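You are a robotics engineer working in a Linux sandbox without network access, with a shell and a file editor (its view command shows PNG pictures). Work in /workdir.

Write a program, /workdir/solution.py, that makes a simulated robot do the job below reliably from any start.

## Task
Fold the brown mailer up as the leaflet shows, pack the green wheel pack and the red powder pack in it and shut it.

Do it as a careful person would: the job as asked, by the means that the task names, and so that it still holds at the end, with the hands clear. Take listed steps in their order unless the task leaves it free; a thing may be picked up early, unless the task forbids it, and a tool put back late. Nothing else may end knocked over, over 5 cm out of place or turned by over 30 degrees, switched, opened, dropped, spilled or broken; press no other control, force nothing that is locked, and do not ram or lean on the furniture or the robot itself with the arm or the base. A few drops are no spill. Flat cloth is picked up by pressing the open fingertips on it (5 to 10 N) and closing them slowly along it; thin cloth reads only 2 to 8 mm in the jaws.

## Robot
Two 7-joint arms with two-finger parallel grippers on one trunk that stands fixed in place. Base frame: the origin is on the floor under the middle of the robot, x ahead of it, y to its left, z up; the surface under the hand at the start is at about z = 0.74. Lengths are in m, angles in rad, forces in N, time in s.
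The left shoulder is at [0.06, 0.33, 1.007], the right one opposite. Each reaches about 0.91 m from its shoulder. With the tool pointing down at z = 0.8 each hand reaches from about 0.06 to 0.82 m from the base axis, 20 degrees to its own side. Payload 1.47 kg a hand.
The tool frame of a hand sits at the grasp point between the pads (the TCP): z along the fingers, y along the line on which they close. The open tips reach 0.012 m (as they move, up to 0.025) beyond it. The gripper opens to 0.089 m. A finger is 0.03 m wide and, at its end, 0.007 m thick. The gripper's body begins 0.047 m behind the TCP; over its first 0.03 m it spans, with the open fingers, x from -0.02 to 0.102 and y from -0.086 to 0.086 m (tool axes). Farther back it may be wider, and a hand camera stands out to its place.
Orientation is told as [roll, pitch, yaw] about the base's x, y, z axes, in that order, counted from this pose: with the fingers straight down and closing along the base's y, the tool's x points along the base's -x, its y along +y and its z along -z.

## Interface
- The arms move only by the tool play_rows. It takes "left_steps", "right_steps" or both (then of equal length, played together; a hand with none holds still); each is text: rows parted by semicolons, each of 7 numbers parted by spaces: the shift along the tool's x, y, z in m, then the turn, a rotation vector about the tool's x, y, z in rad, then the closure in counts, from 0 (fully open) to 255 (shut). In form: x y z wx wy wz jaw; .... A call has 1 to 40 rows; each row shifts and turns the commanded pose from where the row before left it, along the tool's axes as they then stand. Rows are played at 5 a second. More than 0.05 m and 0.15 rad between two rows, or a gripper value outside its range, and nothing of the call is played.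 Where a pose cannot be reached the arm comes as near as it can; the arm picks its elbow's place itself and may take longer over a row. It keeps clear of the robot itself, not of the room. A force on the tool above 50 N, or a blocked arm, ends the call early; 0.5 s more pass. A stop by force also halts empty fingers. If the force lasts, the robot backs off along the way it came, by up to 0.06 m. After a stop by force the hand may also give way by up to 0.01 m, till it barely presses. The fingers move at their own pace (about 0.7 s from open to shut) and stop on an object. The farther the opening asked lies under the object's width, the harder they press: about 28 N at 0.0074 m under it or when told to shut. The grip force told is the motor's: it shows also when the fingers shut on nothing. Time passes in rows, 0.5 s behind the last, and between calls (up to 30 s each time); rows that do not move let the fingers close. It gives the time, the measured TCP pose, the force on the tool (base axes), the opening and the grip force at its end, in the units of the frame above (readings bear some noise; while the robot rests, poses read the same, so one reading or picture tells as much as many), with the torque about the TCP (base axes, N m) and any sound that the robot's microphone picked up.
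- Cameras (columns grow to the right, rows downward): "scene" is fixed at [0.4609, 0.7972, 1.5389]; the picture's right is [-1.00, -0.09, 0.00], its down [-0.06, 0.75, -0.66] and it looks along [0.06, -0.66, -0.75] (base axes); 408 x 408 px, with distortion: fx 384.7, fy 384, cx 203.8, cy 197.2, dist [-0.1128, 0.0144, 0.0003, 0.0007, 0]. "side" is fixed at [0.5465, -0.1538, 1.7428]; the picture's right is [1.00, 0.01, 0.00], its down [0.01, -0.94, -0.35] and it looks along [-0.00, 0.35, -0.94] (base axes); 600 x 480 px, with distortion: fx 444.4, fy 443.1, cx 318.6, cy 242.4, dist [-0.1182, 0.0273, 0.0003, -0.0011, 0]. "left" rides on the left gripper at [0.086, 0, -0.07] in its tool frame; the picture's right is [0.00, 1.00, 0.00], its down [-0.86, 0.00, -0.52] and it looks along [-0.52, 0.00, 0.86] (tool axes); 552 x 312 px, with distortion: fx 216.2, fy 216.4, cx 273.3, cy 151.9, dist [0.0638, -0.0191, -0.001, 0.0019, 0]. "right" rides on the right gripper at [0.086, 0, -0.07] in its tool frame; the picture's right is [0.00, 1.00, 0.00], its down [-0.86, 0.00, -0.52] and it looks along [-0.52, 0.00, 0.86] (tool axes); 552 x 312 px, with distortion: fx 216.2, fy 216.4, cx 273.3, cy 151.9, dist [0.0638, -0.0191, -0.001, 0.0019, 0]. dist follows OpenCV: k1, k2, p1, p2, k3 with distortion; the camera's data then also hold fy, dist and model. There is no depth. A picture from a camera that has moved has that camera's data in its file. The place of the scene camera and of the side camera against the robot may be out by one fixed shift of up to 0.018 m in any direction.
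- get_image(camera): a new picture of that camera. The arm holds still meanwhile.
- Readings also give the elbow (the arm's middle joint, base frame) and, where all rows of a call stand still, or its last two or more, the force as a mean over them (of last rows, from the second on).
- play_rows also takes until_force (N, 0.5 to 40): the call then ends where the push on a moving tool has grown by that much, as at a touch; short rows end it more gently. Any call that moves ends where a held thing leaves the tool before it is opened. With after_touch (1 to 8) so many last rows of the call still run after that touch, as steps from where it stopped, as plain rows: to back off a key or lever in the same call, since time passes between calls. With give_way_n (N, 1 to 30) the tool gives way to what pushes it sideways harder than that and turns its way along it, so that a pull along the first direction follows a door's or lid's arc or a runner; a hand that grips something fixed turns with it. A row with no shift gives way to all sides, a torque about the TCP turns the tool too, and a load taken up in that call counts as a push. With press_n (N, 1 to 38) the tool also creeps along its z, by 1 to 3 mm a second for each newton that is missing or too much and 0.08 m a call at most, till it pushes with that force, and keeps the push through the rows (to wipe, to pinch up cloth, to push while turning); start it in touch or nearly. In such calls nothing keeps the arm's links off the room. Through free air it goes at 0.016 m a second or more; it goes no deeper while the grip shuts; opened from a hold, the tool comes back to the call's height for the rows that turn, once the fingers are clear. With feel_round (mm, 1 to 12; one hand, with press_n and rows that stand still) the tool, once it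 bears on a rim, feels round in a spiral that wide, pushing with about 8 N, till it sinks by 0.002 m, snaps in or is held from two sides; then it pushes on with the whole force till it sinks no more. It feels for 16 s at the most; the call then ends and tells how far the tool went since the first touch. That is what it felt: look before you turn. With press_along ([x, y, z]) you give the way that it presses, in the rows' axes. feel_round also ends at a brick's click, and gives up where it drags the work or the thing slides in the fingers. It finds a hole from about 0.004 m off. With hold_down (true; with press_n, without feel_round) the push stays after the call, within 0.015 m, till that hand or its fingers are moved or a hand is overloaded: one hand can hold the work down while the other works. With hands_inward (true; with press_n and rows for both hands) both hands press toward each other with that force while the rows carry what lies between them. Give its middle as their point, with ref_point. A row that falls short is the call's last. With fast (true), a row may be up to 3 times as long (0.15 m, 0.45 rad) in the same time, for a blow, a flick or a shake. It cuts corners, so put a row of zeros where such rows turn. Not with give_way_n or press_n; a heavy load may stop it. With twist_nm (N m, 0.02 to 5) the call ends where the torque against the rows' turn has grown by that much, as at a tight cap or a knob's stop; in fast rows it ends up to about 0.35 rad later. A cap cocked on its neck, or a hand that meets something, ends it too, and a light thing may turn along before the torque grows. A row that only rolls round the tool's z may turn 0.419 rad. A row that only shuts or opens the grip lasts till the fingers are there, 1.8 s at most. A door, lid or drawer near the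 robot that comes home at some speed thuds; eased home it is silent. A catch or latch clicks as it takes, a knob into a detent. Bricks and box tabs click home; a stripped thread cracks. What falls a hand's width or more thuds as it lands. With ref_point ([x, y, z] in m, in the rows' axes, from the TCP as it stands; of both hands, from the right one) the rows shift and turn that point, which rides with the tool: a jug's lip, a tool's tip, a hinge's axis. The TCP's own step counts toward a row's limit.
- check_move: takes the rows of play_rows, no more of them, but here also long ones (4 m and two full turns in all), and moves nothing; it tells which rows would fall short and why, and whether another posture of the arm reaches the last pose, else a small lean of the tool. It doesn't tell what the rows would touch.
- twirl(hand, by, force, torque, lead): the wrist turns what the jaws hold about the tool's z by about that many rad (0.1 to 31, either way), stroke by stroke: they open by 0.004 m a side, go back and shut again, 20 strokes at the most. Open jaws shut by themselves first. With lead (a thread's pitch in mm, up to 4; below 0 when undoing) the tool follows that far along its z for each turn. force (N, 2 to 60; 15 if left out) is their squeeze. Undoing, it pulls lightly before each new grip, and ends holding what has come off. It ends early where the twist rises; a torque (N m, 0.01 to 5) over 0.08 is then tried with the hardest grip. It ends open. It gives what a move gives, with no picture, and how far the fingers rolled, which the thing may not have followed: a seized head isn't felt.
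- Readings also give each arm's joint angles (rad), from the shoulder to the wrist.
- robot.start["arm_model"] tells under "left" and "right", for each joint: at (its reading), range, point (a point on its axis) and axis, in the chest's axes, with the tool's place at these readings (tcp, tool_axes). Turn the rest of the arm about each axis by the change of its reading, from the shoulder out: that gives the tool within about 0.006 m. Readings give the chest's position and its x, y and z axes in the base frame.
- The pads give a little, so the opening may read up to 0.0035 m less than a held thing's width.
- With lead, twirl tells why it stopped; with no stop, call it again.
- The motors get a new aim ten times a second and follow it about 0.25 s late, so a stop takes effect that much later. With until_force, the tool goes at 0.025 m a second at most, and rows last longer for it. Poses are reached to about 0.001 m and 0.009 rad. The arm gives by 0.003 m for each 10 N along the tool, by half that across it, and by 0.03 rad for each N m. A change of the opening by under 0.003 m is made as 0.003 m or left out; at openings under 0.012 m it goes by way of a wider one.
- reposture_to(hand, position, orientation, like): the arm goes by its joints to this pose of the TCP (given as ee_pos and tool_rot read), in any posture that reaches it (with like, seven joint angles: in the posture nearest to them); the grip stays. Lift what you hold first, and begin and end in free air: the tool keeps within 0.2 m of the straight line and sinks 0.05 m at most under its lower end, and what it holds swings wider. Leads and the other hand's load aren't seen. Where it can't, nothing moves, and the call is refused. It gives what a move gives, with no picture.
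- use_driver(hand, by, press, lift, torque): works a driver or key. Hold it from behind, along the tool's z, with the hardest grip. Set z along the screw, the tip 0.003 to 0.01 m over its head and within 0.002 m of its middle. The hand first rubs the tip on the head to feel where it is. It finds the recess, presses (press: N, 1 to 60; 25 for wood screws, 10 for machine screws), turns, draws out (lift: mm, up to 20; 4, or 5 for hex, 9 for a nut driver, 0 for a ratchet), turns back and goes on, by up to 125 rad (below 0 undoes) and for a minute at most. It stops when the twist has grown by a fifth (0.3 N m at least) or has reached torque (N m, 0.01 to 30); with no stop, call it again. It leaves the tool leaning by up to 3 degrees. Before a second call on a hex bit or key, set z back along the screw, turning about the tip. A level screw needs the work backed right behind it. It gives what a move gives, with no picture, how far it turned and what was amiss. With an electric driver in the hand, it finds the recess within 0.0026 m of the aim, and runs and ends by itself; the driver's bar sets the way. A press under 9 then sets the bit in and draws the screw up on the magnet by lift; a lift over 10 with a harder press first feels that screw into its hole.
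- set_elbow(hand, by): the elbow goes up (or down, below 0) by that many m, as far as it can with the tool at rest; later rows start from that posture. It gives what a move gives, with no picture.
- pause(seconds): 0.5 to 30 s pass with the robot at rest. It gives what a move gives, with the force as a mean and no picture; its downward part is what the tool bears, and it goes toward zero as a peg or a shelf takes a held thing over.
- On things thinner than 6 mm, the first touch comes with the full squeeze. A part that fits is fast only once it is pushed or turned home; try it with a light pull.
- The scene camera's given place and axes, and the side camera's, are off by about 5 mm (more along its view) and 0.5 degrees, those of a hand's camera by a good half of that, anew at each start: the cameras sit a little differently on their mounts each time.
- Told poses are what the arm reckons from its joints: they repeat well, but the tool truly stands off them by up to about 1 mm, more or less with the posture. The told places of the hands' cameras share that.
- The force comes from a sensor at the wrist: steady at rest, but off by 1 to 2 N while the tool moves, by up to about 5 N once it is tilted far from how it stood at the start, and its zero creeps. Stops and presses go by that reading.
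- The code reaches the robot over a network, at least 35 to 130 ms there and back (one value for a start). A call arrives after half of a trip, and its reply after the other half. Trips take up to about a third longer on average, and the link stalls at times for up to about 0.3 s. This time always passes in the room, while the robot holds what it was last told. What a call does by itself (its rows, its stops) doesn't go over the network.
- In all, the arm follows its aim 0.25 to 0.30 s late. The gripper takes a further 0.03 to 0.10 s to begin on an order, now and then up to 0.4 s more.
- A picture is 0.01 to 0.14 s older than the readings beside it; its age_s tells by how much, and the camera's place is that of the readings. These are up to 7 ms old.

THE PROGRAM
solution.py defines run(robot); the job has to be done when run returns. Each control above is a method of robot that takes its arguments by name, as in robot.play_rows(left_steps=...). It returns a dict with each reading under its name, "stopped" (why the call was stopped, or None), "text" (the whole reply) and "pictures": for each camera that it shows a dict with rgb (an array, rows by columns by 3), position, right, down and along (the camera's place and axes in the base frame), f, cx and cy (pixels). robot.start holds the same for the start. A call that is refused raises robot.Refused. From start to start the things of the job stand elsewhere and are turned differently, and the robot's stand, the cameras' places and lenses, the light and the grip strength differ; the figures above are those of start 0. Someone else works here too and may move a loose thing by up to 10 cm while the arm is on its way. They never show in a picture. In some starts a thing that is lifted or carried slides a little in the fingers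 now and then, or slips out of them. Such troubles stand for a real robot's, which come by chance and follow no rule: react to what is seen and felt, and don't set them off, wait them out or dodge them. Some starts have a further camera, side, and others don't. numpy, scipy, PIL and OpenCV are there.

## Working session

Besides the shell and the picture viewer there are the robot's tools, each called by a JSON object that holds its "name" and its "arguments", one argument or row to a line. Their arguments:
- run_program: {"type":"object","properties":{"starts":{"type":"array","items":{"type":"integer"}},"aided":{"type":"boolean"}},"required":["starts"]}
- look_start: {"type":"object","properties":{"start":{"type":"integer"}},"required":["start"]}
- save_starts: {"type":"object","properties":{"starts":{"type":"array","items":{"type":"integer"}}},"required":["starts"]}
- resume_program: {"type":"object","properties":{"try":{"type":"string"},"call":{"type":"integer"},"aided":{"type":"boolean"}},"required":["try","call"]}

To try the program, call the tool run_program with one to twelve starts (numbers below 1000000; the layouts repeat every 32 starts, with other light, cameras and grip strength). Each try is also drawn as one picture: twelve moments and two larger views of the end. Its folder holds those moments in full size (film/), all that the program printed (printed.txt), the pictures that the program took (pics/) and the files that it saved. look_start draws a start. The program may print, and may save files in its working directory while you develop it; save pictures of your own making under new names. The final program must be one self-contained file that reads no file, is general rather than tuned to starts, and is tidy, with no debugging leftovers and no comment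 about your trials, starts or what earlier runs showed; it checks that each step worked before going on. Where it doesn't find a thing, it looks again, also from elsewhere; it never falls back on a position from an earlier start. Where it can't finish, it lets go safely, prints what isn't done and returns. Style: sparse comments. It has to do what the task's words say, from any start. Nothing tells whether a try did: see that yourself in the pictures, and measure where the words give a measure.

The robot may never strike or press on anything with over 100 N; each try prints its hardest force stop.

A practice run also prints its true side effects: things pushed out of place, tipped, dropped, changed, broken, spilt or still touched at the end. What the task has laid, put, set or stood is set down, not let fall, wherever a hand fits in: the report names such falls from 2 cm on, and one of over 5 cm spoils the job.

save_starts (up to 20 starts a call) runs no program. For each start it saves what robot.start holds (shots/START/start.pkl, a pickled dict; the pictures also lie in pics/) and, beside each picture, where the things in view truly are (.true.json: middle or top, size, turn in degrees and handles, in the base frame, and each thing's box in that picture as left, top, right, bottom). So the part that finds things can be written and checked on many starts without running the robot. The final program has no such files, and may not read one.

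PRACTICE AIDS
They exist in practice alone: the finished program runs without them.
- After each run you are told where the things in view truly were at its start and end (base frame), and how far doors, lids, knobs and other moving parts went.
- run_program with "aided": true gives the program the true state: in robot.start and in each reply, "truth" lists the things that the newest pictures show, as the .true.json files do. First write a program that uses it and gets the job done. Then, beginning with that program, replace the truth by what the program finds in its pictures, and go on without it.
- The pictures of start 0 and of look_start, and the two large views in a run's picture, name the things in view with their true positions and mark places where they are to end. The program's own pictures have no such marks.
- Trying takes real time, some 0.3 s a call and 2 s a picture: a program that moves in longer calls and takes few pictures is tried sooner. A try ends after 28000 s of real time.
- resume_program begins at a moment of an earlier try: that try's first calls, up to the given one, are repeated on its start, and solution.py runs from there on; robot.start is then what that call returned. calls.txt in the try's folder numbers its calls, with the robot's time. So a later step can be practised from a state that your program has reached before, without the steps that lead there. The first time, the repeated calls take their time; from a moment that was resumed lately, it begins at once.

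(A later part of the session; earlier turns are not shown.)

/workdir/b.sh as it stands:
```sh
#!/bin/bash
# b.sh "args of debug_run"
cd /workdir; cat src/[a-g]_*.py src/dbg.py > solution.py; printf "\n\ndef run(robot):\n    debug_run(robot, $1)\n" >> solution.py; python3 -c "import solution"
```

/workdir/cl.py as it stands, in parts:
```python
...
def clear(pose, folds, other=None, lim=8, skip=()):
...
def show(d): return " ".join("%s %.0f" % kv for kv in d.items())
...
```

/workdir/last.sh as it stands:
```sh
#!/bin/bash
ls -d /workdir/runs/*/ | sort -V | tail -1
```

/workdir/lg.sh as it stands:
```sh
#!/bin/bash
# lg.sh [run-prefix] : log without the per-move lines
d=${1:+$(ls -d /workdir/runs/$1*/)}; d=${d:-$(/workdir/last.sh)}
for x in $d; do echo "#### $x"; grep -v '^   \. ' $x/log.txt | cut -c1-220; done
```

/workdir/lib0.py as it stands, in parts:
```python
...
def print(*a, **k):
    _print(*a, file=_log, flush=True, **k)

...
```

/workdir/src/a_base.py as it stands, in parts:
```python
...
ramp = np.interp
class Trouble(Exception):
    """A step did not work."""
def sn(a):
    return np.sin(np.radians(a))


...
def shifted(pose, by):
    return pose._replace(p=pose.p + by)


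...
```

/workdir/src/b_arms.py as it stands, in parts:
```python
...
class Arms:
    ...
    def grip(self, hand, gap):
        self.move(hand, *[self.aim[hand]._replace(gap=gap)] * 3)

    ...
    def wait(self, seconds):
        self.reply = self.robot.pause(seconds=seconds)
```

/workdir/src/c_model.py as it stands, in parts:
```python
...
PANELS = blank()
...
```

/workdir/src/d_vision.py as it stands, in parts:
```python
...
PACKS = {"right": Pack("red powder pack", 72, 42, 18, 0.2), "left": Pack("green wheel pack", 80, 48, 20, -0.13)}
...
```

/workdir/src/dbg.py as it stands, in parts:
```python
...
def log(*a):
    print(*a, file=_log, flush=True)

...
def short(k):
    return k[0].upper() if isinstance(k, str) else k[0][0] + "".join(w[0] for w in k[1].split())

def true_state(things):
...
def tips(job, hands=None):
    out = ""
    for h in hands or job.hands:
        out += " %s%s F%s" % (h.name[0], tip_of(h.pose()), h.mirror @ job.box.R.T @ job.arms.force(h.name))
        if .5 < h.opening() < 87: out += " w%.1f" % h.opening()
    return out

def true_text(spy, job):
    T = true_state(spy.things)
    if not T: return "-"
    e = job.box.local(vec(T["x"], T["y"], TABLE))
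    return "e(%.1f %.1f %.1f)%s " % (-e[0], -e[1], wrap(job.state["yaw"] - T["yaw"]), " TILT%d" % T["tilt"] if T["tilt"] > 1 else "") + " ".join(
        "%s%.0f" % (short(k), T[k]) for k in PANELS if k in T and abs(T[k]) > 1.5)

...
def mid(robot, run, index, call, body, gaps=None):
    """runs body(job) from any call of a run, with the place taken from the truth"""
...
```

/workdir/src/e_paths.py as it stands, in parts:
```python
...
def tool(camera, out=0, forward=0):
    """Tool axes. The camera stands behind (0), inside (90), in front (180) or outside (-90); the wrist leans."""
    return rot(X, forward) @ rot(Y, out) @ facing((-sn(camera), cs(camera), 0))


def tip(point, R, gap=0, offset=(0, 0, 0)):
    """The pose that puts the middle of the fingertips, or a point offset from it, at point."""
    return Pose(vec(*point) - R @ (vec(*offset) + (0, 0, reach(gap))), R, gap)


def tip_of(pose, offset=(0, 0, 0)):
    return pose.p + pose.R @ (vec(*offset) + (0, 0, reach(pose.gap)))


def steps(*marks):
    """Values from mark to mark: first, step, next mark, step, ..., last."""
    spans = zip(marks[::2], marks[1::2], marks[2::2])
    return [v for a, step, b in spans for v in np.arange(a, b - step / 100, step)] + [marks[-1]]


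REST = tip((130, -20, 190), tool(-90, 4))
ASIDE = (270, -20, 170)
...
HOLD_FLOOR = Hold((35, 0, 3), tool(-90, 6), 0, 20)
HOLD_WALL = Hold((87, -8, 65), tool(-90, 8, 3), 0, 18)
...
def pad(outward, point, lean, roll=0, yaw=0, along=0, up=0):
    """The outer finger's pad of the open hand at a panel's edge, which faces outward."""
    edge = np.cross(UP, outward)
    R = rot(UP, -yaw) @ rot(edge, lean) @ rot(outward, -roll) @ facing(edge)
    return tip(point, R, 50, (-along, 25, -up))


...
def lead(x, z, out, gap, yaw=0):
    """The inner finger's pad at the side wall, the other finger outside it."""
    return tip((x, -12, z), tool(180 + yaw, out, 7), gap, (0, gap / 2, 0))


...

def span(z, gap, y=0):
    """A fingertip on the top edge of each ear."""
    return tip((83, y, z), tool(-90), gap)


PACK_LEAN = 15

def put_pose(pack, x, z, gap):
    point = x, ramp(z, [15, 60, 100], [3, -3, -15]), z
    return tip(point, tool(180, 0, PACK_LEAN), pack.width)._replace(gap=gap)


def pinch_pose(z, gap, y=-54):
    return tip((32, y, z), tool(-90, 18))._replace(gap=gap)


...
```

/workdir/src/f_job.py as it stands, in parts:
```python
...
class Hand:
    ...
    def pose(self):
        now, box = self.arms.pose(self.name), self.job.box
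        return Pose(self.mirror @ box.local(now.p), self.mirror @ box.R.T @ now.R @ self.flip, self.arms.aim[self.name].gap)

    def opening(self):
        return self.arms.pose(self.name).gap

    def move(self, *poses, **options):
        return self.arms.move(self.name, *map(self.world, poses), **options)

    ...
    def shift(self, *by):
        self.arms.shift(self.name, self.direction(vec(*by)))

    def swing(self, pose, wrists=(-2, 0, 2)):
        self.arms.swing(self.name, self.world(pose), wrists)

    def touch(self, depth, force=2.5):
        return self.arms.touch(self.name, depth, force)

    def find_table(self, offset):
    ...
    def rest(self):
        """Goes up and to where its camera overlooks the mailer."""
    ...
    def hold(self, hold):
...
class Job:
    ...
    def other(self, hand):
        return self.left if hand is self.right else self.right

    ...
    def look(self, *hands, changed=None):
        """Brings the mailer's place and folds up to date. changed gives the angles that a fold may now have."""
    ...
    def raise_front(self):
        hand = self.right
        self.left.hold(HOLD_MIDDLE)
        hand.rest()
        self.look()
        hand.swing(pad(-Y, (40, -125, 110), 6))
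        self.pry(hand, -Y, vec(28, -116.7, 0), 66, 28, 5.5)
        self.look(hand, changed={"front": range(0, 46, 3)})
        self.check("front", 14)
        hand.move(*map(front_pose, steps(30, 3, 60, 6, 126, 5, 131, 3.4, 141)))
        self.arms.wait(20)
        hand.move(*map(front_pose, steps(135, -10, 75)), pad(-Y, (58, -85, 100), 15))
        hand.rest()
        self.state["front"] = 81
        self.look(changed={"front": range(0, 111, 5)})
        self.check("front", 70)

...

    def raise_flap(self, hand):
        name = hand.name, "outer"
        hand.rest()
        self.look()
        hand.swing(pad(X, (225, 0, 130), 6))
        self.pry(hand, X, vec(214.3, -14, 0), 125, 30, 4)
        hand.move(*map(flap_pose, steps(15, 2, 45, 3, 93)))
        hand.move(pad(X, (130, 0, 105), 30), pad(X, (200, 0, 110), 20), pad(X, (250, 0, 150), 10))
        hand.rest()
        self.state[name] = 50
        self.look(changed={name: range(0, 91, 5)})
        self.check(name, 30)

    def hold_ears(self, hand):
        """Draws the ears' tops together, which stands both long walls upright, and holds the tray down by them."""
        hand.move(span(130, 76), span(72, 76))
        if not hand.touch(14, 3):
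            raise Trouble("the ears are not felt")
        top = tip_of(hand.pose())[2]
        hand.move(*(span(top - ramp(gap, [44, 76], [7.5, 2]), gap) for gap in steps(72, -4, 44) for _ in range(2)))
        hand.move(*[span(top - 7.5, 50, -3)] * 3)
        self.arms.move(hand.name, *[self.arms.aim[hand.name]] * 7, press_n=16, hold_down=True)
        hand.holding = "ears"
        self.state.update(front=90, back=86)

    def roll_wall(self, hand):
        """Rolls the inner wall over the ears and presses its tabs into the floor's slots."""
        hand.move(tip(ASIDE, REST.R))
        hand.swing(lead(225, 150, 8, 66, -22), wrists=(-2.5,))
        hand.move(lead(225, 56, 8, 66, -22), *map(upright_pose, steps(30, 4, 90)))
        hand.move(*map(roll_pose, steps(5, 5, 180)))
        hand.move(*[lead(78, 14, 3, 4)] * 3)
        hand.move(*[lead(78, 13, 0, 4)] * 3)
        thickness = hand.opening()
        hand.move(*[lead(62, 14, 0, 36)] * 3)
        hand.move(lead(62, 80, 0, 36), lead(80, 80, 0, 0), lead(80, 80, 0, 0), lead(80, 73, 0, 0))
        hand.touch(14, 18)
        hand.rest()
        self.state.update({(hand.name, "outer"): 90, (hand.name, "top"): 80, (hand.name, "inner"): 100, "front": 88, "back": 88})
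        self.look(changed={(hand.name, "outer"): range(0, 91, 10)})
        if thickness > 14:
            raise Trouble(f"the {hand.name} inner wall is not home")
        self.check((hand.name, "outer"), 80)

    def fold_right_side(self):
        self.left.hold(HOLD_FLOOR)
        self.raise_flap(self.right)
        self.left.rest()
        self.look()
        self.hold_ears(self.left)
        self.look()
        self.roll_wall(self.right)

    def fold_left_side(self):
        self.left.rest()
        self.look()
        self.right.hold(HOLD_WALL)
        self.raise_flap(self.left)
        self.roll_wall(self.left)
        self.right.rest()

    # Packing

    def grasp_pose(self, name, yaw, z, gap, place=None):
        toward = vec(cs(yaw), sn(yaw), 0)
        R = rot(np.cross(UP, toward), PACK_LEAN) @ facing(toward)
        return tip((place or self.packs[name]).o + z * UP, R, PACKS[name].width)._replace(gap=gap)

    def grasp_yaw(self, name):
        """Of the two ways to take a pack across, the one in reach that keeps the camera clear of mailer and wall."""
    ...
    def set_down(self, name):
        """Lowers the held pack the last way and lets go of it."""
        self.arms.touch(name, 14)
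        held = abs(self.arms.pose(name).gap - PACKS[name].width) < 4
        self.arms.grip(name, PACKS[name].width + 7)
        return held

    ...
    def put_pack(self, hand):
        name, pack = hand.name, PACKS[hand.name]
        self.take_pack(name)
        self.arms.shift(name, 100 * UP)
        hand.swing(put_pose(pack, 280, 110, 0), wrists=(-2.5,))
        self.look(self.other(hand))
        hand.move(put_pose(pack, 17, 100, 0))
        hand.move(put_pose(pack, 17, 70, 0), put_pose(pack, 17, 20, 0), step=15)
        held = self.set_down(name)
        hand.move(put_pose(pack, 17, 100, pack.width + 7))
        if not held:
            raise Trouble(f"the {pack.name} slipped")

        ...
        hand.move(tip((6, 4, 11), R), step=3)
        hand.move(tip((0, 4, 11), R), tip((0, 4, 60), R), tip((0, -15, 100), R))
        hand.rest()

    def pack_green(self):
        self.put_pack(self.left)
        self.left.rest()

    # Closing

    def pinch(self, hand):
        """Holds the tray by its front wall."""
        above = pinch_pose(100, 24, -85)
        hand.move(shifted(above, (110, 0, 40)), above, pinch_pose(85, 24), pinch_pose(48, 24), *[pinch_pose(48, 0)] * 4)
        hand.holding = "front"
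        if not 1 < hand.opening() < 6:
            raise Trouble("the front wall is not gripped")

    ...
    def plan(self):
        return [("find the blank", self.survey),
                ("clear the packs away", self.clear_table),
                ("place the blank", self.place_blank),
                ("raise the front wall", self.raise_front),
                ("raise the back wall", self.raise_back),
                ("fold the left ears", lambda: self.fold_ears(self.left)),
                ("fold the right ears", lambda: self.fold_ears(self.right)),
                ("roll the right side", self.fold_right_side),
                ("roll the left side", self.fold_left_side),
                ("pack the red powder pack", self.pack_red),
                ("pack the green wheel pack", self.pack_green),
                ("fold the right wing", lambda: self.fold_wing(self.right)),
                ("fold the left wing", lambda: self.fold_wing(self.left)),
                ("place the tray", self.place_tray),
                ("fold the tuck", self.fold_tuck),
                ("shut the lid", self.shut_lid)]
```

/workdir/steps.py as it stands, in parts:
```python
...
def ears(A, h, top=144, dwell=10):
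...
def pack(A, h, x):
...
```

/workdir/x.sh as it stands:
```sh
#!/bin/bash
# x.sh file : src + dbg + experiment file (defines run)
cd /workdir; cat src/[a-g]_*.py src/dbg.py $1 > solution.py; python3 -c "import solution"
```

```bash
cd /workdir && grep '^   \. ' $(./last.sh)/log.txt | sed -e 's/ r\[[^|]*|/ |/' | cut -c1-130
```

```text
   . c159 t385 n2 l[82.5  0.5 72.3] F[ 0.  -0.2 -0.2] w76.0 | e(0.1 0.2 0.0) F79 B74 lfe85 lbe83
   . c160 t386 n1 STOP l[81.9  1.1 65.1] F[ 0.2 -0.2  0.7] w76.4 | e(0.1 0.2 0.0) F79 B74 lfe85 lbe83
   . c161 t388 n3 l[82.4  0.8 64.2] F[-0.4  0.3  4.9] w76.9 | e(0.1 0.2 0.0) F79 B74 lfe85 lbe82
   . c162 t389 n3 l[82.2  0.6 63.3] F[0.1 0.3 6.8] w67.2 | e(0.1 0.2 0.0) F84 B79 lfe86 lbe83
   . c163 t390 n3 l[82.2  0.5 62.3] F[0.7 0.1 8.3] w57.1 | e(0.1 0.2 0.0) F88 B83 L-5 lfe86 lbe83
   . c164 t392 n3 l[81.7 -1.  60. ] F[ 0.8 -0.3  8.5] w50.8 | e(0.1 0.2 0.0) F92 B83 L-3 lfe86 lbe83
   . c165 t393 n3 l[81.6 -0.8 59.5] F[ 1.1 -0.8 11.1] w51.2 | e(0.1 0.2 0.0) F92 B84 L-4 lfe86 lbe83
   . c166 t395 n3 l[81.6 -0.4 59.1] F[ 2.6 -2.5 15.4] w52.1 | e(0.1 0.2 0.0) F93 B84 L-5 lfe86 lbe84
   . c167 t396 n3 l[81.6 -3.7 58. ] F[ 1.5 -2.2 15.2] w52.1 | e(0.1 0.2 0.0) F93 B87 L-7 lfe86 lbe84
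   . c169 t398 n3 l[81.4 -6.8 51.4] F[-0.2 -3.5  7.6] w46.4 | e(-0.8 -7.7 0.1) F93 B88 lfe86 lbe83
   . c169 t398 n3 l[81.4 -6.8 51.4] F[-0.2 -3.5  7.6] w46.4 | e(-0.8 -7.7 0.1) F93 B88 lfe86 lbe83
   . c171 t421 n2 l[ 82.8  -1.1 128.3] F[0.  0.  0.2] w47.3 | e(-0.4 -8.9 0.4) F82 B78 lfe83 lbe82
   . c172 t422 n1 l[270.2 -20.6 169.3] F[ 0.2  0.  -0.2] | e(-0.5 -8.9 0.4) F82 B78 rfe85 rbe85 ro39
   . c174 t430 n3 l[83.7  1.5 18.1] F[ 0.3 -0.2 -0.2] w30.0 | e(-0.5 -8.9 0.4) F82 B78 lfe83 lbe82 rfe85
   . c175 t432 n4 l[84.1  2.6 18.7] F[-0.   0.5  1.9] w3.2 | e(2.4 -7.7 2.0) F82 B78 lfe88 lbe82 rfe85
   . c176 t433 n3 l[83.9  2.7 18.5] F[ 1.2 -0.7  6.4] w2.7 | e(2.4 -7.7 2.0) F83 B78 lfe88 lbe82 rfe85
   . c177 t434 n3 l[83.9  3.5 16.6] F[1.8 0.6 8.5] w2.7 | e(2.4 -7.7 2.0) F85 B77 lfe88 lbe82 rfe85
   . c178 t436 n3 l[84.   4.3 14. ] F[1.  1.2 9. ] w2.7 | e(2.4 -7.7 2.0) F88 B77 lfe88 lbe82 rfe85
   . c179 t437 n3 l[83.7  5.  11.6] F[1.1 2.1 8.6] w3.2 | e(2.4 -7.7 2.0) F91 B76 lfe88 lbe82 rfe86
   . c180 t438 n3 l[83.8  5.1 10. ] F[ 2.7  0.6 12.4] w3.2 | e(2.4 -7.7 2.0) F93 B76 lfe88 lbe82 rfe88
```

```bash
cd /workdir && cat > exp/x2.py <<'E'

def body(job):
    hand = job.left; K = "F", "B", "L", "lfe", "lbe"
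    def n(tag):
        T = true_state(job.robot.things)
        log("T %s%s | %s %s" % (tag, tips(job, [hand]), true_text(job.robot, job).split(")")[0], " ".join("%s%.1f" % (short(k), T[k]) for k in PANELS if k in T and short(k) in K)))
    hand.move(tip(ASIDE, REST.R))
    P = lambda z, lean, gap=0, y=2: tip((81, y, z), tool(180, 0, lean))._replace(gap=gap)
    hand.swing(tip((225, -10, 150), tool(180, 0, 12)), wrists=(-2.5,))
    hand.move(shifted(P(110, 12, 30, -30), 70 * X), P(90, 12, 30, -18))
    for leans in ((12, 12), (19, 9)):
        hand.move(P(90, leans[0], 30, -18), P(19, leans[0], 30)); n("around")
        hand.move(*[P(19, leans[0])] * 4); n("pinch")
        for depth in (4, 7, 10, 13, 16):
            hand.move(*[P(19 - depth, ramp(depth, [2, 13], leans))] * 3); n("d%d" % depth)
        job.arms.wait(10); n("wait")
        hand.move(*[P(9, leans[1], 24)] * 3, P(90, leans[1], 24, -18)); n("free")
        job.look(job.right)

def run(robot):
    mid(robot, "056_start20", 7, 158, body)
E
./x.sh exp/x2.py
```

```text
(no output)
```

{"name": "resume_program", "arguments": {
  "try": "056_start20",
  "call": 158,
  "aided": true
}}

```text
start 20: the program ran to its end; ended at 436 s after 23 calls; force stops 0; side effects: none; picture: runs/059_start20/film.png
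truly, at the start (base frame, m): brown mailer middle [0.499, 0.034, 0.741], turned -101.0 degrees; green wheel pack middle [0.536, 0.452, 0.75], turned -69.0 degrees; brown mailer inside top [0.503, 0.033, 0.743], turned -101.0 degrees; red powder pack middle [0.541, -0.193, 0.749], turned -101.0 degrees; brown mailer left inner wall middle [0.533, 0.215, 0.741], turned to 0.0 degrees (shut 90.0, open 0.0); brown mailer right inner wall middle [0.465, -0.147, 0.741], turned to 0.0 degrees (shut 90.0, open 0.0); brown mailer right wall top middle [0.472, -0.113, 0.741], turned to 0.0 degrees (shut 90.0, open 0.0); brown mailer left wall top middle [0.527, 0.181, 0.741], turned to 0.0 degrees (shut 90.0, open 0.0); brown mailer right outer wall middle [0.478, -0.079, 0.741], turned to -0.0 degrees (shut 90.0, open 0.0); brown mailer left front ear middle [0.435, 0.151, 0.741], turned to -0.0 degrees (shut 90.0, open 0.0); brown mailer right front ear middle [0.397, -0.053, 0.741], turned to -0.0 degrees (shut 90.0, open 0.0); brown mailer left outer wall middle [0.52, 0.147, 0.741], turned to -0.0 degrees (shut 90.0, open 0.0); brown mailer right back ear middle [0.563, -0.084, 0.741], turned to 0.0 degrees (shut 90.0, open 0.0); brown mailer front wall middle [0.415, 0.049, 0.741], turned to 0.0 degrees (shut 90.0, open 0.0); brown mailer left back ear middle [0.601, 0.12, 0.741], turned to 0.0 degrees (shut 90.0, open 0.0); brown mailer back wall middle [0.583, 0.018, 0.741], turned to -0.0 degrees (shut 90.0, open 0.0)
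truly, at the end (base frame, m): brown mailer middle [0.491, 0.004, 0.741], turned -90.0 degrees; green wheel pack middle [0.536, 0.452, 0.75], turned -69.0 degrees; brown mailer inside top [0.495, 0.004, 0.743], turned -90.0 degrees; red powder pack middle [0.61, -0.261, 0.749], turned -99.0 degrees; brown mailer left front ear middle [0.457, 0.086, 0.775], turned to 85.6 degrees (shut 90.0, open 0.0); brown mailer left back ear middle [0.528, 0.087, 0.776], turned to 83.2 degrees (shut 90.0, open 0.0); brown mailer left lid wing middle [0.568, 0.1, 0.855], turned to 0.0 degrees (shut 90.0, open 0.0); brown mailer left outer wall middle [0.491, 0.119, 0.742], turned to 0.0 degrees (shut 90.0, open 0.0); brown mailer front wall middle [0.433, 0.004, 0.772], turned to 82.3 degrees (shut 90.0, open 0.0); brown mailer lid middle [0.568, 0.004, 0.855], turned to 0.5 degrees (shut 90.0, open 0.0); brown mailer left wall top middle [0.491, 0.154, 0.742], turned to -0.4 degrees (shut 90.0, open 0.0); brown mailer back wall middle [0.552, 0.004, 0.773], turned to 78.5 degrees (shut 90.0, open 0.0); brown mailer right lid wing middle [0.568, -0.091, 0.855], turned to 1.2 degrees (shut 90.0, open 0.0); brown mailer right inner wall middle [0.492, -0.158, 0.804], turned to 1.2 degrees (shut 90.0, open 0.0); brown mailer left inner wall middle [0.491, 0.188, 0.742], turned to 0.4 degrees (shut 90.0, open 0.0); brown mailer tuck flap middle [0.583, 0.004, 0.933], turned to 0.0 degrees (shut 90.0, open 0.0)
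truly, parts that move: brown mailer left inner wall turns from 90 (shut) to 0 (open) degrees: 0 at the start, 0 to 0.4 on the way, 0.4 at the end; brown mailer right inner wall turns from 90 (shut) to 0 (open) degrees: 0 at the start, 0 to 1.3 on the way, 1.2 at the end; brown mailer right wall top turns from 90 (shut) to 0 (open) degrees: 0 at the start, 0 to 1.2 on the way, 1.2 at the end; brown mailer left wall top turns from 90 (shut) to 0 (open) degrees: 0 at the start, -0.5 to 0 on the way, -0.4 at the end; brown mailer right outer wall turns from 90 (shut) to 0 (open) degrees: -0 at the start, -0 to 39.7 on the way, 39.7 at the end; brown mailer left front ear turns from 90 (shut) to 0 (open) degrees: -0 at the start, -0 to 90.7 on the way, 85.6 at the end; brown mailer right front ear turns from 90 (shut) to 0 (open) degrees: -0 at the start, -0 to 85.2 on the way, 85.1 at the end; brown mailer left outer wall turns from 90 (shut) to 0 (open) degrees: -0 at the start, -0 to 0.3 on the way, 0 at the end
```

```bash
cd /workdir && ./lg.sh
```

```text
#### /workdir/runs/059_start20/
== 7 experiment c144 t352 g[-448.6   53.6   10. ] y20 r[265.1 120.    9. ] y-10
T around l[80.2  2.1 18.7] F[-0.7 -0.2 -0.1] w30.0 | e(0.1 0.2 0.0 F78.6 B73.8 L0.6 lfe85.4 lbe83.1
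T pinch l[81.2  2.4 18.8] F[-0.2 -0.2 -0.1] w3.2 | e(0.2 -0.7 0.1 F78.5 B73.7 L0.6 lfe88.9 lbe88.8
T d4 l[80.1  2.4 18.5] F[ 0.4 -2.6  7.1] w2.7 | e(0.2 -0.8 0.1 F78.6 B73.7 L0.6 lfe89.9 lbe89.8
T d7 l[79.4  2.5 18.6] F[ 0.9 -4.3 10.6] w3.2 | e(0.2 -0.8 0.1 F78.8 B73.8 L0.6 lfe90.7 lbe90.6
T d10 l[79.7  3.2 15.9] F[ 1.1 -3.2 10.1] w3.2 | e(0.2 -0.8 0.1 F82.1 B76.8 L0.6 lfe90.5 lbe90.5
T d13 l[79.8  3.1 11.8] F[ 0.2 -2.9  9.1] w3.2 | e(0.2 -0.8 0.1 F86.7 B81.3 L0.6 lfe90.2 lbe90.1
T d16 l[79.9  3.1  8.6] F[-0.2 -1.6  7.8] w3.2 | e(0.2 -0.8 0.1 F90.3 B84.8 L0.6 lfe90.1 lbe90.0
T wait l[79.9  3.1  8.4] F[ 0.1 -1.4  7.3] w2.7 | e(0.2 -0.9 0.4 F90.5 B85.0 L0.6 lfe90.0 lbe89.9
T free l[ 81.8 -18.6  89. ] F[-0.   0.4 -0.4] w23.9 | e(1.2 -0.9 0.4 F82.3 B78.5 L0.6 lfe85.6 lbe83.2
 L0 c171 t414 r ag0.86/123 at(489 4 -90) e(-0.3 0.1 0.3) | F83/82 B79/78
T around l[81.   2.7 19.1] F[-0.3 -0.4  0. ] w30.0 | e(-0.3 0.1 0.3 F82.3 B78.5 L0.6 lfe85.6 lbe83.2
T pinch l[80.6  1.8 19. ] F[-0.2 -0.3  0.1] w3.2 | e(0.7 0.1 0.3 F82.1 B78.3 L0.5 lfe89.2 lbe89.2
T d4 l[79.8  2.4 19. ] F[ 0.5 -2.3  6.5] w2.7 | e(0.5 -0.9 -0.1 F81.8 B78.4 L0.5 lfe90.2 lbe90.2
T d7 l[79.5  3.5 18.6] F[ 1.1 -3.6 10.7] w3.2 | e(0.0 -1.9 0.3 F81.7 B79.3 L0.5 lfe90.5 lbe90.5
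T d10 l[79.3  3.6 14.9] F[ 0.9 -3.3 10.9] w3.2 | e(0.0 -1.9 0.3 F85.1 B83.5 L0.5 lfe90.5 lbe90.5
T d13 l[79.7  3.6 11.2] F[ 0.6 -2.8  9.1] w2.7 | e(0.0 -1.9 0.3 F89.0 B88.0 L0.5 lfe90.0 lbe90.1
T d16 l[79.6  3.7  8.9] F[ 0.5 -1.9  9.4] w3.2 | e(0.0 -1.9 0.3 F91.8 B90.7 L0.5 lfe90.1 lbe90.1
T wait l[79.6  3.7  8.6] F[ 0.1 -1.3  8.6] w2.7 | e(0.0 -1.9 0.3 F92.1 B91.0 L0.5 lfe90.0 lbe90.1
T free l[ 81.6 -18.5  89.4] F[ 0.6 -0.3 -0.5] w23.9 | e(0.0 -1.9 0.3 F82.3 B78.5 L0.5 lfe85.6 lbe83.2
 L1 c181 t436 r ag0.85/120 at(491 4 -90) e(-0.2 -0.2 0.2) | F83/82 B79/78
== END c181 t436 done | e(-0.2 -0.2 0.2) F82 B78 lfe86 lbe83 g[-447.4   46.7   10. ] y21 r[265.8 118.4   9. ] y-9
```

```bash
cd /workdir
python3 - <<'E'
p='src/e_paths.py'; s=open(p).read()
a=s.index("def span(z"); b=s.index("PACK_LEAN")
s=s[:a]+'''def ears_pose(z, lean, gap):
    """The pads on either side of the free ends of both ears."""
    return tip((81, ramp(z, [25, 90], [2, -18]), z), tool(180, 0, lean))._replace(gap=gap)


'''+s[b:]
open(p,'w').write(s)
p='src/f_job.py'; s=open(p).read()
a=s.index("    def hold_ears"); b=s.index("    def roll_wall")
s=s[:a]+'''    def hold_ears(self, hand):
        """Pinches the ends of both ears and pushes them down, which stands the long walls upright."""
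        front, back = self.state["front"], self.state["back"]
        top, lean = 8 + (87 - (front + back) / 2) / 1.13, np.clip(9 + 3.5 * (front - back), 7, 21)
        hand.turn_to(shifted(ears_pose(150, lean, 0), 140 * X))
        hand.move(shifted(ears_pose(110, lean, 30), 70 * X), ears_pose(90, lean, 30), ears_pose(top, lean, 30))
        hand.move(*[ears_pose(top, lean, 0)] * 4)
        hand.holding = "ears"
        if not 1 < hand.opening() < 5:
            raise Trouble("the ears are not gripped")
        hand.move(*(ears_pose(top + share * (4 - top), lean + share * (9 - lean), 0) for share in steps(0.1, 0.1, 1)))
        for _ in range(3):
            high = tip_of(hand.pose())[2] - 8
            if high > 0.8:
                hand.shift(0, 0, -0.8 * high)
        self.state.update(front=87, back=87)

    def release_ears(self, hand):
        hand.move(*[ears_pose(9, 9, 24)] * 3, ears_pose(90, 9, 24))
        hand.rest()

'''+s[b:]
s=s.replace('''        hand.move(tip(ASIDE, REST.R))
        hand.swing(lead(225, 150, 8, 66, -22), wrists=(-2.5,))
''','''        hand.turn_to(lead(225, 150, 8, 66, -22))
''')
s=s.replace('''    def touch(self, depth, force=2.5):
        return self.arms.touch(self.name, depth, force)
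''','''    def turn_to(self, pose):
        """From rest, turns the camera to the front, clear of the lid."""
        self.move(tip(ASIDE, REST.R))
        self.swing(pose, wrists=(-2.5,))

    def touch(self, depth, force=2.5):
        return self.arms.touch(self.name, depth, force)
''')
a=s.index("    def fold_right_side"); b=s.index("    # Packing")
s=s[:a]+'''    def roll_right_wall(self):
        for hand in self.hands:
            hand.rest()
        self.look()
        self.hold_ears(self.left)
        self.look()
        self.roll_wall(self.right)
        self.release_ears(self.left)

    def roll_left_wall(self):
        self.look()
        self.right.hold(HOLD_WALL)
        self.look()
        self.roll_wall(self.left)
        self.right.rest()

'''+s[b:]
s=s.replace('''        hand.rest()
        self.look()
        hand.swing(pad(X, (225, 0, 130), 6))''','''        hand.rest()
        self.other(hand).hold(HOLD_FLOOR)
        self.look()
        hand.swing(pad(X, (225, 0, 130), 6))''')
s=s.replace('''                ("roll the right side", self.fold_right_side),
                ("roll the left side", self.fold_left_side),
''','''                ("raise the right side", lambda: self.raise_flap(self.right)),
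                ("raise the left side", lambda: self.raise_flap(self.left)),
                ("roll the right side", self.roll_right_wall),
                ("roll the left side", self.roll_left_wall),
''')
open(p,'w').write(s)
E
./b.sh 'resume=("055_start20",7)'
```

```text
(no output)
```

{"name": "resume_program", "arguments": {
  "try": "055_start20",
  "call": 144,
  "aided": true
}}

```text
start 20: the program ran to its end; ended at 799 s after 180 calls; force stops 0; side effects: none; picture: runs/060_start20/film.png
truly, at the start (base frame, m): brown mailer middle [0.499, 0.034, 0.741], turned -101.0 degrees; green wheel pack middle [0.536, 0.452, 0.75], turned -69.0 degrees; brown mailer inside top [0.503, 0.033, 0.743], turned -101.0 degrees; red powder pack middle [0.541, -0.193, 0.749], turned -101.0 degrees; brown mailer left inner wall middle [0.533, 0.215, 0.741], turned to 0.0 degrees (shut 90.0, open 0.0); brown mailer right inner wall middle [0.465, -0.147, 0.741], turned to 0.0 degrees (shut 90.0, open 0.0); brown mailer right wall top middle [0.472, -0.113, 0.741], turned to 0.0 degrees (shut 90.0, open 0.0); brown mailer left wall top middle [0.527, 0.181, 0.741], turned to 0.0 degrees (shut 90.0, open 0.0); brown mailer right outer wall middle [0.478, -0.079, 0.741], turned to -0.0 degrees (shut 90.0, open 0.0); brown mailer left front ear middle [0.435, 0.151, 0.741], turned to -0.0 degrees (shut 90.0, open 0.0); brown mailer right front ear middle [0.397, -0.053, 0.741], turned to -0.0 degrees (shut 90.0, open 0.0); brown mailer left outer wall middle [0.52, 0.147, 0.741], turned to -0.0 degrees (shut 90.0, open 0.0); brown mailer right back ear middle [0.563, -0.084, 0.741], turned to 0.0 degrees (shut 90.0, open 0.0); brown mailer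 front wall middle [0.415, 0.049, 0.741], turned to 0.0 degrees (shut 90.0, open 0.0); brown mailer left back ear middle [0.601, 0.12, 0.741], turned to 0.0 degrees (shut 90.0, open 0.0); brown mailer back wall middle [0.583, 0.018, 0.741], turned to -0.0 degrees (shut 90.0, open 0.0)
truly, at the end (base frame, m): brown mailer middle [0.572, 0.002, 0.741], turned -91.0 degrees; green wheel pack middle [0.573, 0.023, 0.763], turned -1.0 degrees; red powder pack middle [0.572, -0.017, 0.752], turned 179.0 degrees; brown mailer right wall top middle [0.571, -0.078, 0.805], turned to 84.8 degrees (shut 90.0, open 0.0); brown mailer left wall top middle [0.573, 0.082, 0.805], turned to 85.9 degrees (shut 90.0, open 0.0); brown mailer right lid wing middle [0.572, -0.069, 0.78], turned to 92.0 degrees (shut 90.0, open 0.0); brown mailer right outer wall middle [0.571, -0.081, 0.773], turned to 89.6 degrees (shut 90.0, open 0.0); brown mailer right front ear middle [0.54, -0.078, 0.772], turned to 89.5 degrees (shut 90.0, open 0.0); brown mailer right inner wall middle [0.571, -0.074, 0.774], turned to 94.5 degrees (shut 90.0, open 0.0); brown mailer left lid wing middle [0.575, 0.073, 0.78], turned to 92.1 degrees (shut 90.0, open 0.0); brown mailer left outer wall middle [0.573, 0.086, 0.773], turned to 89.6 degrees (shut 90.0, open 0.0); brown mailer lid middle [0.573, 0.002, 0.803], turned to 91.2 degrees (shut 90.0, open 0.0); brown mailer left front ear middle [0.543, 0.083, 0.772], turned to 89.5 degrees (shut 90.0, open 0.0); brown mailer tuck flap middle [0.521, 0.003, 0.774], turned to 88.4 degrees (shut 90.0, open 0.0); brown mailer front wall middle [0.518, 0.003, 0.773], turned to 89.9 degrees (shut 90.0, open 0.0); brown mailer back wall middle [0.626, 0.001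, 0.773], turned to 90.4 degrees (shut 90.0, open 0.0)
truly, parts that move: brown mailer left inner wall turns from 90 (shut) to 0 (open) degrees: 0 at the start, 0 to 109.3 on the way, 93.5 at the end; brown mailer right inner wall turns from 90 (shut) to 0 (open) degrees: 0 at the start, 0 to 108.8 on the way, 94.5 at the end; brown mailer right wall top turns from 90 (shut) to 0 (open) degrees: 0 at the start, 0 to 84.8 on the way, 84.8 at the end; brown mailer left wall top turns from 90 (shut) to 0 (open) degrees: 0 at the start, -0.5 to 86 on the way, 85.9 at the end; brown mailer right outer wall turns from 90 (shut) to 0 (open) degrees: -0 at the start, -0 to 90.4 on the way, 89.6 at the end; brown mailer left front ear turns from 90 (shut) to 0 (open) degrees: -0 at the start, -0 to 90.7 on the way, 89.5 at the end; brown mailer right front ear turns from 90 (shut) to 0 (open) degrees: -0 at the start, -0 to 90.1 on the way, 89.5 at the end; brown mailer left outer wall turns from 90 (shut) to 0 (open) degrees: -0 at the start, -0 to 90 on the way, 89.6 at the end
```

```bash
cd /workdir && ./lg.sh; grep '^   \. ' $(./last.sh)/log.txt | tail -8 | cut -c1-220
```

```text
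#### /workdir/runs/060_start20/
== 7 raise the right side c144 t352 g[-448.6   53.6   10. ] y20 r[265.1 120.    9. ] y-10
 L0 c145 t352 r ag0.93/152 at(488 2 -89) e(0.2 -0.5 0.2) | F79/79 B74/74
 L1 c155 t381 r ag0.91/132 at(488 3 -90) e(-0.5 -0.0 -0.1) | F79/79 B74/74 ro42/41
== 8 raise the left side c155 t381 g[-448.6   50.1   10. ] y21 r[264.8 120.5   9. ] y-9
 L2 c164 t396 l ag0.99/158 at(488 3 -89) e(0.5 -0.7 0.3) | F79/79 B74/74
 L3 c174 t423 l ag0.94/140 at(488 3 -89) e(0.6 -0.9 0.2) | F79/79 B74/74 lo41/40
== 9 roll the right side c174 t423 g[-448.8   51.7   10. ] y20 r[264.9 119.3   9. ] y-10
 L4 c177 t426 lr ag0.93/268 at(488 3 -89) e(0.3 -1.0 0.6) | F79 B74
 L5 c183 t441 r ag0.90/110 at(490 4 -90) e(-0.7 0.3 -0.0) | F87/87 B86/86 lfe85/90 lbe85/90 lo41/29
  >> c192 ['heard: click, click']
 L6 c196 t480 r ag0.94/114 at(490 4 -89) e(-0.2 -0.7 0.1) | F89/88 B87/87 lfe85/91 lbe85/91 lo41/28 ro89 ri100/95
== 10 roll the left side c200 t494 g[-447.8   49.8   10. ] y20 r[265.9 117.4   9. ] y-10
 L7 c202 t494 lr ag0.95/247 at(490 11 -89) e(-0.1 -1.1 0.5) | F89 B88/88 rfe85/90 rt80/84 ri100/95
 L8 c210 t506 l ag0.99/135 at(491 11 -89) e(0.5 -1.5 -0.2) | F89/88 B88/88 rfe85/90 rbe85/90 rt80/84 ri100/95
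  >> c219 ['heard: click, click']
 L9 c223 t548 l ag0.96/102 at(490 11 -88) e(1.0 -0.4 -0.4) | F90/89 B89/89 lo89 lt80/86 rfe85/90 rbe85/90 rt80/85 ri100/95
== 11 pack the red powder pack c224 t550 g[-439.4   59.4   10. ] y19 r[275.5 112.2   9. ] y-11
 L10 c234 t574 l ag0.95/100 at(490 11 -88) e(0.2 -0.8 -0.0) | F90 B89/89 lfe85/90 lbe85/90 lt80/86 li100/93 rfe85/90 rt80/85
== 12 pack the green wheel pack c245 t600 g[-438.9   60.1   10. ] y19 r[36.6  2.4 12. ] y-90
 L11 c255 t617 r ag0.98/95 at(492 -7 -89) e(-0.2 -0.1 -0.4) | F90/89 B90/89 lt80/86 rfe85/90 rt80/85 ri100/95
== 13 fold the right wing c263 t635 g[-20.2   1.4  23. ] y90 TILT28 r[18.8  1.5 12. ] y-89
 L12 c265 t635 lr ag0.97/200 at(492 -8 -88) e(-0.1 -0.9 -0.0) | F90 B89/90 lfe85/90 lt80/86 li100/93 rfe85/90 rt80/85 ri100/95
 L13 c267 t639 r ag0.99/97 at(491 -8 -89) e(0.3 -0.6 -0.3) | F90/90 B89/90 lfe85/90 lbe85/90 lt80/86 li100/93 rfe85/90 rt80/85
 L14 c274 t666 r ag0.97/92 at(491 -8 -89) e(0.4 -0.1 -0.2) | F91/90 B89/89 lfe85/90 lbe85/90 lt80/86 li100/93 rfe85/90 rw90/92 rt80/85
== 14 fold the left wing c276 t671 g[-21.2   0.5  23. ] y90 TILT27 r[17.8  0.6 12. ] y-90
 L15 c278 t671 lr ag0.97/206 at(491 -8 -88) e(-0.0 -0.6 -0.2) | F91 B88/89 lfe85/90 lt80/86 li100/93 rfe85/90 rt80/85 ri100/95
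 L16 c280 t675 l ag0.98/114 at(490 -8 -88) e(0.5 -0.7 0.3) | F91/90 B88/89 lfe85/90 lt80/86 rfe85/90 rbe85/90 rt80/85 ri100/95
 L17 c287 t700 l ag0.91/93 at(490 -9 -88) e(0.4 -0.3 0.1) | F91/90 B88/89 lfe85/90 lw90/92 lt80/86 rfe85/90 rbe85/90 rt80/85 ri100/95
== 15 place the tray c289 t705 g[-21.8   2.   23. ] y90 TILT27 r[18.2  1.6 12. ] y-90
 L18 c291 t705 lr ag0.93/193 at(490 -9 -88) e(0.4 -0.4 0.1) | F91 B88/89 lfe85/90 lt80/86 li100/93 rfe85/90 rt80/85 ri100/95
 L19 c293 t709 l ag0.91/89 at(489 -8 -88) e(0.5 -0.2 0.1) | F91/90 B88/89 lfe85/90 lt80/86 rfe85/90 rbe85/90 rt80/85 ri100/95
== 16 fold the tuck c297 t718 g[-22.   1.  23.] y90 TILT27 r[18.  1. 12.] y-90
 L20 c299 t718 lr ag0.95/191 at(569 0 -90) e(-0.1 -1.0 0.0) | F91 B88/89 lfe85/90 lt80/86 li100/93 rfe85/90 rt80/85 ri100/95
 L21 c307 t730 l ag0.89/88 at(569 0 -90) e(0.9 -0.5 0.1) | F91/90 B88/89 lt80/86 li100/93 rfe85/90 rt80/85 ri100/95
 L22 c315 t775 l ag0.93/109 at(572 1 -90) e(0.3 -0.5 0.4) | F91/91 B90/89 L40/41 T72/71 lt80/86 rfe85/90 rt80/85 ri100/94
== 17 shut the lid c315 t775 g[-21.8   1.3  23. ] y89 TILT27 r[18.3  0.6 12. ] y-91
 L23 c324 t799 lr ag0.97/181 at(571 1 -91) e(0.5 -0.7 0.0) | F90 B91/91 L90/91 lfe85/90 lbe85/90 lt80/86 li100/94 rfe85/90 rt80/85 ri100/94
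== END c324 t799 done | e(0.5 -0.7 0.0) B91 L91 T88 lfe90 lbe90 lw92 lo90 lt86 li94 rfe90 rw92 ro90 rt85 ri94 g[-21.5   1.5  23. ] y90 TILT26 r[18.5  1.  12. ] y-90
   . c314 t775 n2 l[129.3 -20.  189.5] F[0.1 0.3 0. ] r[95.2  1.8 58.7] F[ 3.  -1.8 21.9] | e(1.4 -2.5 0.8) F91 B89 L41 T71 lw92 lo90 lt86 rfe90 rw92 ro90 rt85 ri94
   . c316 t777 n1 l[ -9.9 -30.2 172.9] F[ 0.1 -0.  -0.2] w61.1 r[96.1  0.5 58.7] F[ 2.9 -1.6 21.6] | e(0.3 -0.5 0.4) F91 B89 L41 T71 lw92 lt86 li94 rfe90 rw92 ro90 rt85 ri94
   . c317 t786 n33 l[ -9.2 -19.8 107.2] F[ 0.1 -2.1  0.5] w36.3 r[96.1  0.6 58.7] F[ 2.6 -1.1 20.8] | e(0.8 -0.6 0.6) F91 B89 L54 T115 lw92 lt86 li94 rfe90 rw92 ro90 rt85 ri94
   . c318 t788 n7 l[ -8.7 -27.4  87.9] F[-0.2 -1.4  0.6] w36.3 r[96.1  0.7 58.7] F[ 2.5 -0.6 20.1] | e(0.9 -0.6 0.5) F91 B89 L67 T115 lfe90 lw92 lt86 li94 rfe90 rw92 ro90 rt85 ri94
   . c319 t791 n8 l[ -8.3 -36.1  91.7] F[0.5 0.2 0.1] w53.6 r[96.1  0.7 58.6] F[ 1.7 -0.1 21.3] | e(0.9 -0.6 0.5) F90 B89 L68 T104 lfe90 lw92 lt86 li94 rfe90 rw92 ro90 rt85 ri94
   . c320 t794 n14 l[ -9.3 -49.2  70.8] F[0.1 0.1 1.6] w67.6 r[96.2  0.6 58.5] F[ 2.1  0.1 21.2] | e(0.9 -0.6 0.5) F90 B90 L91 T88 lfe90 lw92 lt86 li94 rfe90 rw92 ro90 rt85 ri94
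   . c321 t796 n2 l[130.4 -20.5 190.6] F[ 0.4  0.2 -0.8] r[96.2  0.6 58.5] F[ 2.  -0.1 21.1] | e(0.7 -0.5 0.5) F90 B90 L91 T88 lw92 lo90 lt86 rfe90 rw92 ro90 rt85 ri94
   . c322 t799 n2 l[129.9 -20.1 190.4] F[ 0.2 -0.1 -0.3] r[129.3 -23.9 171.5] F[ 0.3 -0.6  0.3] | e(0.7 -0.5 0.4) B91 L91 lfe90 lbe90 lw92 lo90 lt86 li94 rfe90 rw92 ro90 rt85 ri94
```

```bash
cd /workdir && cat > t10.py <<'E'
exec(open('/workdir/cl.py').read())
TR = dict(F=89, B=89, rbe=90, rfe=90, lbe=90, lfe=90, ro=90, lo=90, rt=85, lt=85, ri=95, li=95)
for name, w in (("red", 42), ("green", 48)):
  for lean in (0, 10, 15, 20, 25):
    for x in (17, 26, 30, 34, 38, 42):
        R = tool(180, -lean, 15); z = 3 + 7 + w / 2 * sn(lean)
        c = {}
        for up in (0, 10, 20, 40):
            pose = shifted(tip((x, 3, z), R, w)._replace(gap=w + 6), -R[:, 2] * up * (1, 0.5, 1))
            for k, v in clear(pose, TR, None, 7, {("tip", "Fl")}).items(): c[k] = min(v, c.get(k, 99))
        if min(c.values(), default=9) > 0 and (c or x == 42): print(name, lean, x, show(c))
E
python3 t10.py; grep -A22 '== 11' runs/060_start20/log.txt | grep '^   \. ' | sed -e 's/ l\[[^]]*\] F\[[^]]*\]//' | cut -c1-100
```

```text
red 0 17 link-1-rfe 7 link-1-rt 1 link-1-ri 1
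red 10 30 link-1-rt 6 link-1-ri 6
red 10 34 link-1-rt 3 link-1-ri 3
red 10 38 link-1-rfe 6 link-1-ro 5 link-1-rt 0 link-1-ri 0
red 15 38 link-1-rt 6 link-1-ri 6
red 15 42 tip-1-ri 4 link-1-rt 2 link-1-ri 2
red 20 42 tip-1-ri 5
red 25 17 link+1-lt 5 link+1-li 5
red 25 42 tip-1-ri 6
green 10 30 link-1-rt 4 link-1-ri 4
green 10 34 link-1-ro 6 link-1-rt 2 link-1-ri 1
green 15 38 tip-1-ri 5 link-1-rt 4 link-1-ri 4
green 15 42 tip-1-rfe 5 tip-1-rbe 5 tip-1-ri 1 link-1-rfe 6 link-1-ro 6 link-1-rt 2 link-1-ri 2
green 20 38 tip-1-ri 6
green 20 42 tip-1-rfe 6 tip-1-rbe 6 tip-1-ri 2 link-1-rt 7 link-1-ri 7
green 25 17 link+1-lt 2 link+1-li 2
green 25 42 tip-1-rfe 7 tip-1-rbe 7 tip-1-ri 4
   . c228 t564 n1 r[275.2 114.   64.2] F[ 0.2 -0.2  0.9] w80.0 | e(0.8 -0.5 -0.1) F89 B89 lfe90 lbe9
   . c230 t565 n2 r[276.1 110.8  14.6] F[ 0.2 -0.3  0.4] w80.0 | e(0.6 -0.6 -0.1) F89 B89 lfe90 lbe9
   . c231 t567 n3 r[273.8 111.2   6.5] F[ 0.2 -0.5  0.7] w42.0 | e(0.6 -0.6 -0.1) F89 B89 lfe90 lbe9
   . c232 t568 n1 r[274.4 110.4 105.2] F[ 0.5 -0.4 -0.2] w42.0 | e(0.6 -0.5 0.0) F89 B89 lfe90 lbe90
   . c235 t576 n1 r[ 16.8 -14.2 100. ] F[ 0.4 -0.7 -0.3] w42.0 | e(0.1 -0.6 -0.1) F89 B89 lt86 rfe90
   . c236 t578 n2 r[17.2  2.6 19.3] F[ 0.2 -0.7 -0.3] w42.0 | e(0.1 -0.7 0.0) F89 B89 lfe90 lo90 lt8
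   . c237 t580 n1 STOP r[16.4  2.7  9.8] F[ 0.2 -0.4  0.6] w42.0 | e(0.3 -1.3 0.0) F89 B89 lfe90 lbe
   . c238 t582 n3 r[16.4  2.3 11. ] F[ 0.4 -0.3  0.3] w48.7 | e(0.3 -1.3 0.0) F89 B89 lfe90 lbe90 lo
   . c239 t583 n1 r[ 18.3 -15.9 100.7] F[-0.  -0.6  0.3] w48.7 | e(0.3 -1.4 0.1) F89 B89 lt86 rfe90 
   . c240 t585 n4 r[-17.1   4.7  13.9] F[ 0.1 -1.8  8. ] | e(0.3 -1.5 0.2) F89 B89 lfe90 lbe90 lo90 
   . c241 t587 n1 r[ 4.1  4.8 14.1] F[-2.3 -0.2  5.6] | e(-18.7 -2.1 0.0) F89 B89 lfe90 lbe90 lo90 l
   . c242 t589 n3 r[  1.3 -15.4  99.6] F[ 0.6 -0.5  0. ] | e(-18.9 -2.0 0.1) F89 B89 lfe90 lbe90 lo9
   . c243 t591 n2 r[270.8 -19.3 169.9] F[ 0.4 -0.4  0.7] | e(-18.9 -2.2 -0.0) B89 lfe90 lbe90 lo90 l
   . c245 t600 n1 r[130.2 -19.5 190. ] F[ 0.1 -0.2  0.5] | e(-18.9 -2.2 -0.0) B89 lo90 lt86 li93 rfe
   . c249 t607 n1 w79.6 r[130.3 -19.5 190.1] F[ 0.4 -0.6  0.2] | e(-19.0 -2.0 -0.1) F89 B89 lt86 li9
   . c251 t608 n2 w79.6 r[130.3 -19.5 190. ] F[ 0.3 -0.4  0.3] | e(-19.0 -2.0 -0.1) F89 B89 lt86 li9
   . c252 t610 n3 w47.3 r[130.3 -19.5 190. ] F[ 0.4 -0.5  0.2] | e(-19.0 -2.0 -0.1) F89 B89 lt86 li9
   . c253 t611 n1 w47.3 r[130.1 -19.4 190. ] F[ 0.2 -0.5  0.4] | e(-19.0 -2.0 -0.1) F89 B89 lt86 li9
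   . c256 t619 n1 w47.3 r[111.6 -20.7 190. ] F[ 0.6 -0.3 -0.2] | e(-0.1 -0.0 -0.3) F89 B89 lfe90 lbe
```

```bash
cd /workdir
python3 - <<'E'
p='src/e_paths.py'; s=open(p).read()
a=s.index("def put_pose"); b=s.index("def pinch_pose")
s=s[:a]+'''def put_pose(pack, z, gap, aside=0):
    """Over the hand's half of the tray; the wrist leans in, so that the knuckles clear the side wall."""
    point = ramp(z, [30, 100], [31, 20]) + aside, ramp(z, [20, 60, 100], [3, -3, -15]), z
    return tip(point, tool(180, -16, PACK_LEAN), pack.width)._replace(gap=gap)


'''+s[b:]
open(p,'w').write(s)
p='src/f_job.py'; s=open(p).read()
a=s.index("        hand.swing(put_pose(pack, 280"); b=s.index("    # Closing")
s=s[:a]+'''        hand.swing(put_pose(pack, 110, 0, 260), wrists=(-2.5,))
        self.look(self.other(hand))
        hand.move(put_pose(pack, 105, 0))
        hand.move(put_pose(pack, 60, 0), put_pose(pack, 26, 0), step=15)
        held = self.set_down(name)
        hand.move(*(put_pose(pack, z, pack.width + 10) for z in (30, 60, 100)))
        hand.rest()
        if not held:
            raise Trouble(f"the {pack.name} slipped")

'''+s[b:]
s=s.replace("self.arms.grip(name, PACKS[name].width + 7)","self.arms.grip(name, PACKS[name].width + 10)")
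s=s.replace('self.pack_red)','lambda: self.put_pack(self.right))').replace('self.pack_green)','lambda: self.put_pack(self.left))')
s=s.replace('''    def raise_flap(self, hand):''','''    def raise_flap(self, hand, hold):''').replace('''        self.other(hand).hold(HOLD_FLOOR)
        self.look()
        hand.swing(pad(X''','''        self.other(hand).hold(hold)
        self.look()
        hand.swing(pad(X''')
s=s.replace('''                ("raise the right side", lambda: self.raise_flap(self.right)),
                ("raise the left side", lambda: self.raise_flap(self.left)),
                ("roll the right side", self.roll_right_wall),
''','''                ("raise the right side", lambda: self.raise_flap(self.right, HOLD_FLOOR)),
                ("roll the right side", self.roll_right_wall),
                ("raise the left side", lambda: self.raise_flap(self.left, HOLD_WALL)),
''')
s=s.replace('''        self.release_ears(self.left)
''','''        self.release_ears(self.left)
        self.look()
''')
s=s.replace('''        self.look()
        self.right.hold(HOLD_WALL)
        self.look()
        self.roll_wall(self.left)
''','''        self.right.hold(HOLD_WALL)
        self.roll_wall(self.left)
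''')
open(p,'w').write(s)
E
cat > sm.py <<'E'
#!/usr/bin/env python3
"""sm.py run-prefix : short summary of the logs"""
import sys, glob, re
for d in sorted(glob.glob(f"/workdir/runs/{sys.argv[1]}*/")):
    try: L = open(d + "log.txt").read().split("\n")
    except FileNotFoundError: print(d, "no log"); continue
    errs = [(max(abs(float(v)) for v in m.group(3).split()[:2]), abs(float(m.group(3).split()[2])), float(m.group(2)), m.group(1)) for l in L for m in [re.match(r" (L\d+) .* ag([\d.]+)/.* e\(([^)]*)\)", l)] if m]
    print("##", d.split("/")[-2], "clicks", sum(l.count("click") for l in L), *(["xy%.1f@%s yaw%.1f@%s ag%.2f@%s" % (max(errs)[0], max(errs)[3], max(errs, key=lambda e: e[1])[1], max(errs, key=lambda e: e[1])[3], min(errs, key=lambda e: e[2])[2], min(errs, key=lambda e: e[2])[3])] if errs else []))
    for l in L:
        if l.startswith(("== END", "  REFUSED", "!!")) or l.startswith("  >>") and "held thing" not in l and "click" not in l and "push" not in l: print("  ", l[:230])
E
chmod +x sm.py; ./b.sh ''
```

```text
(no output)
```

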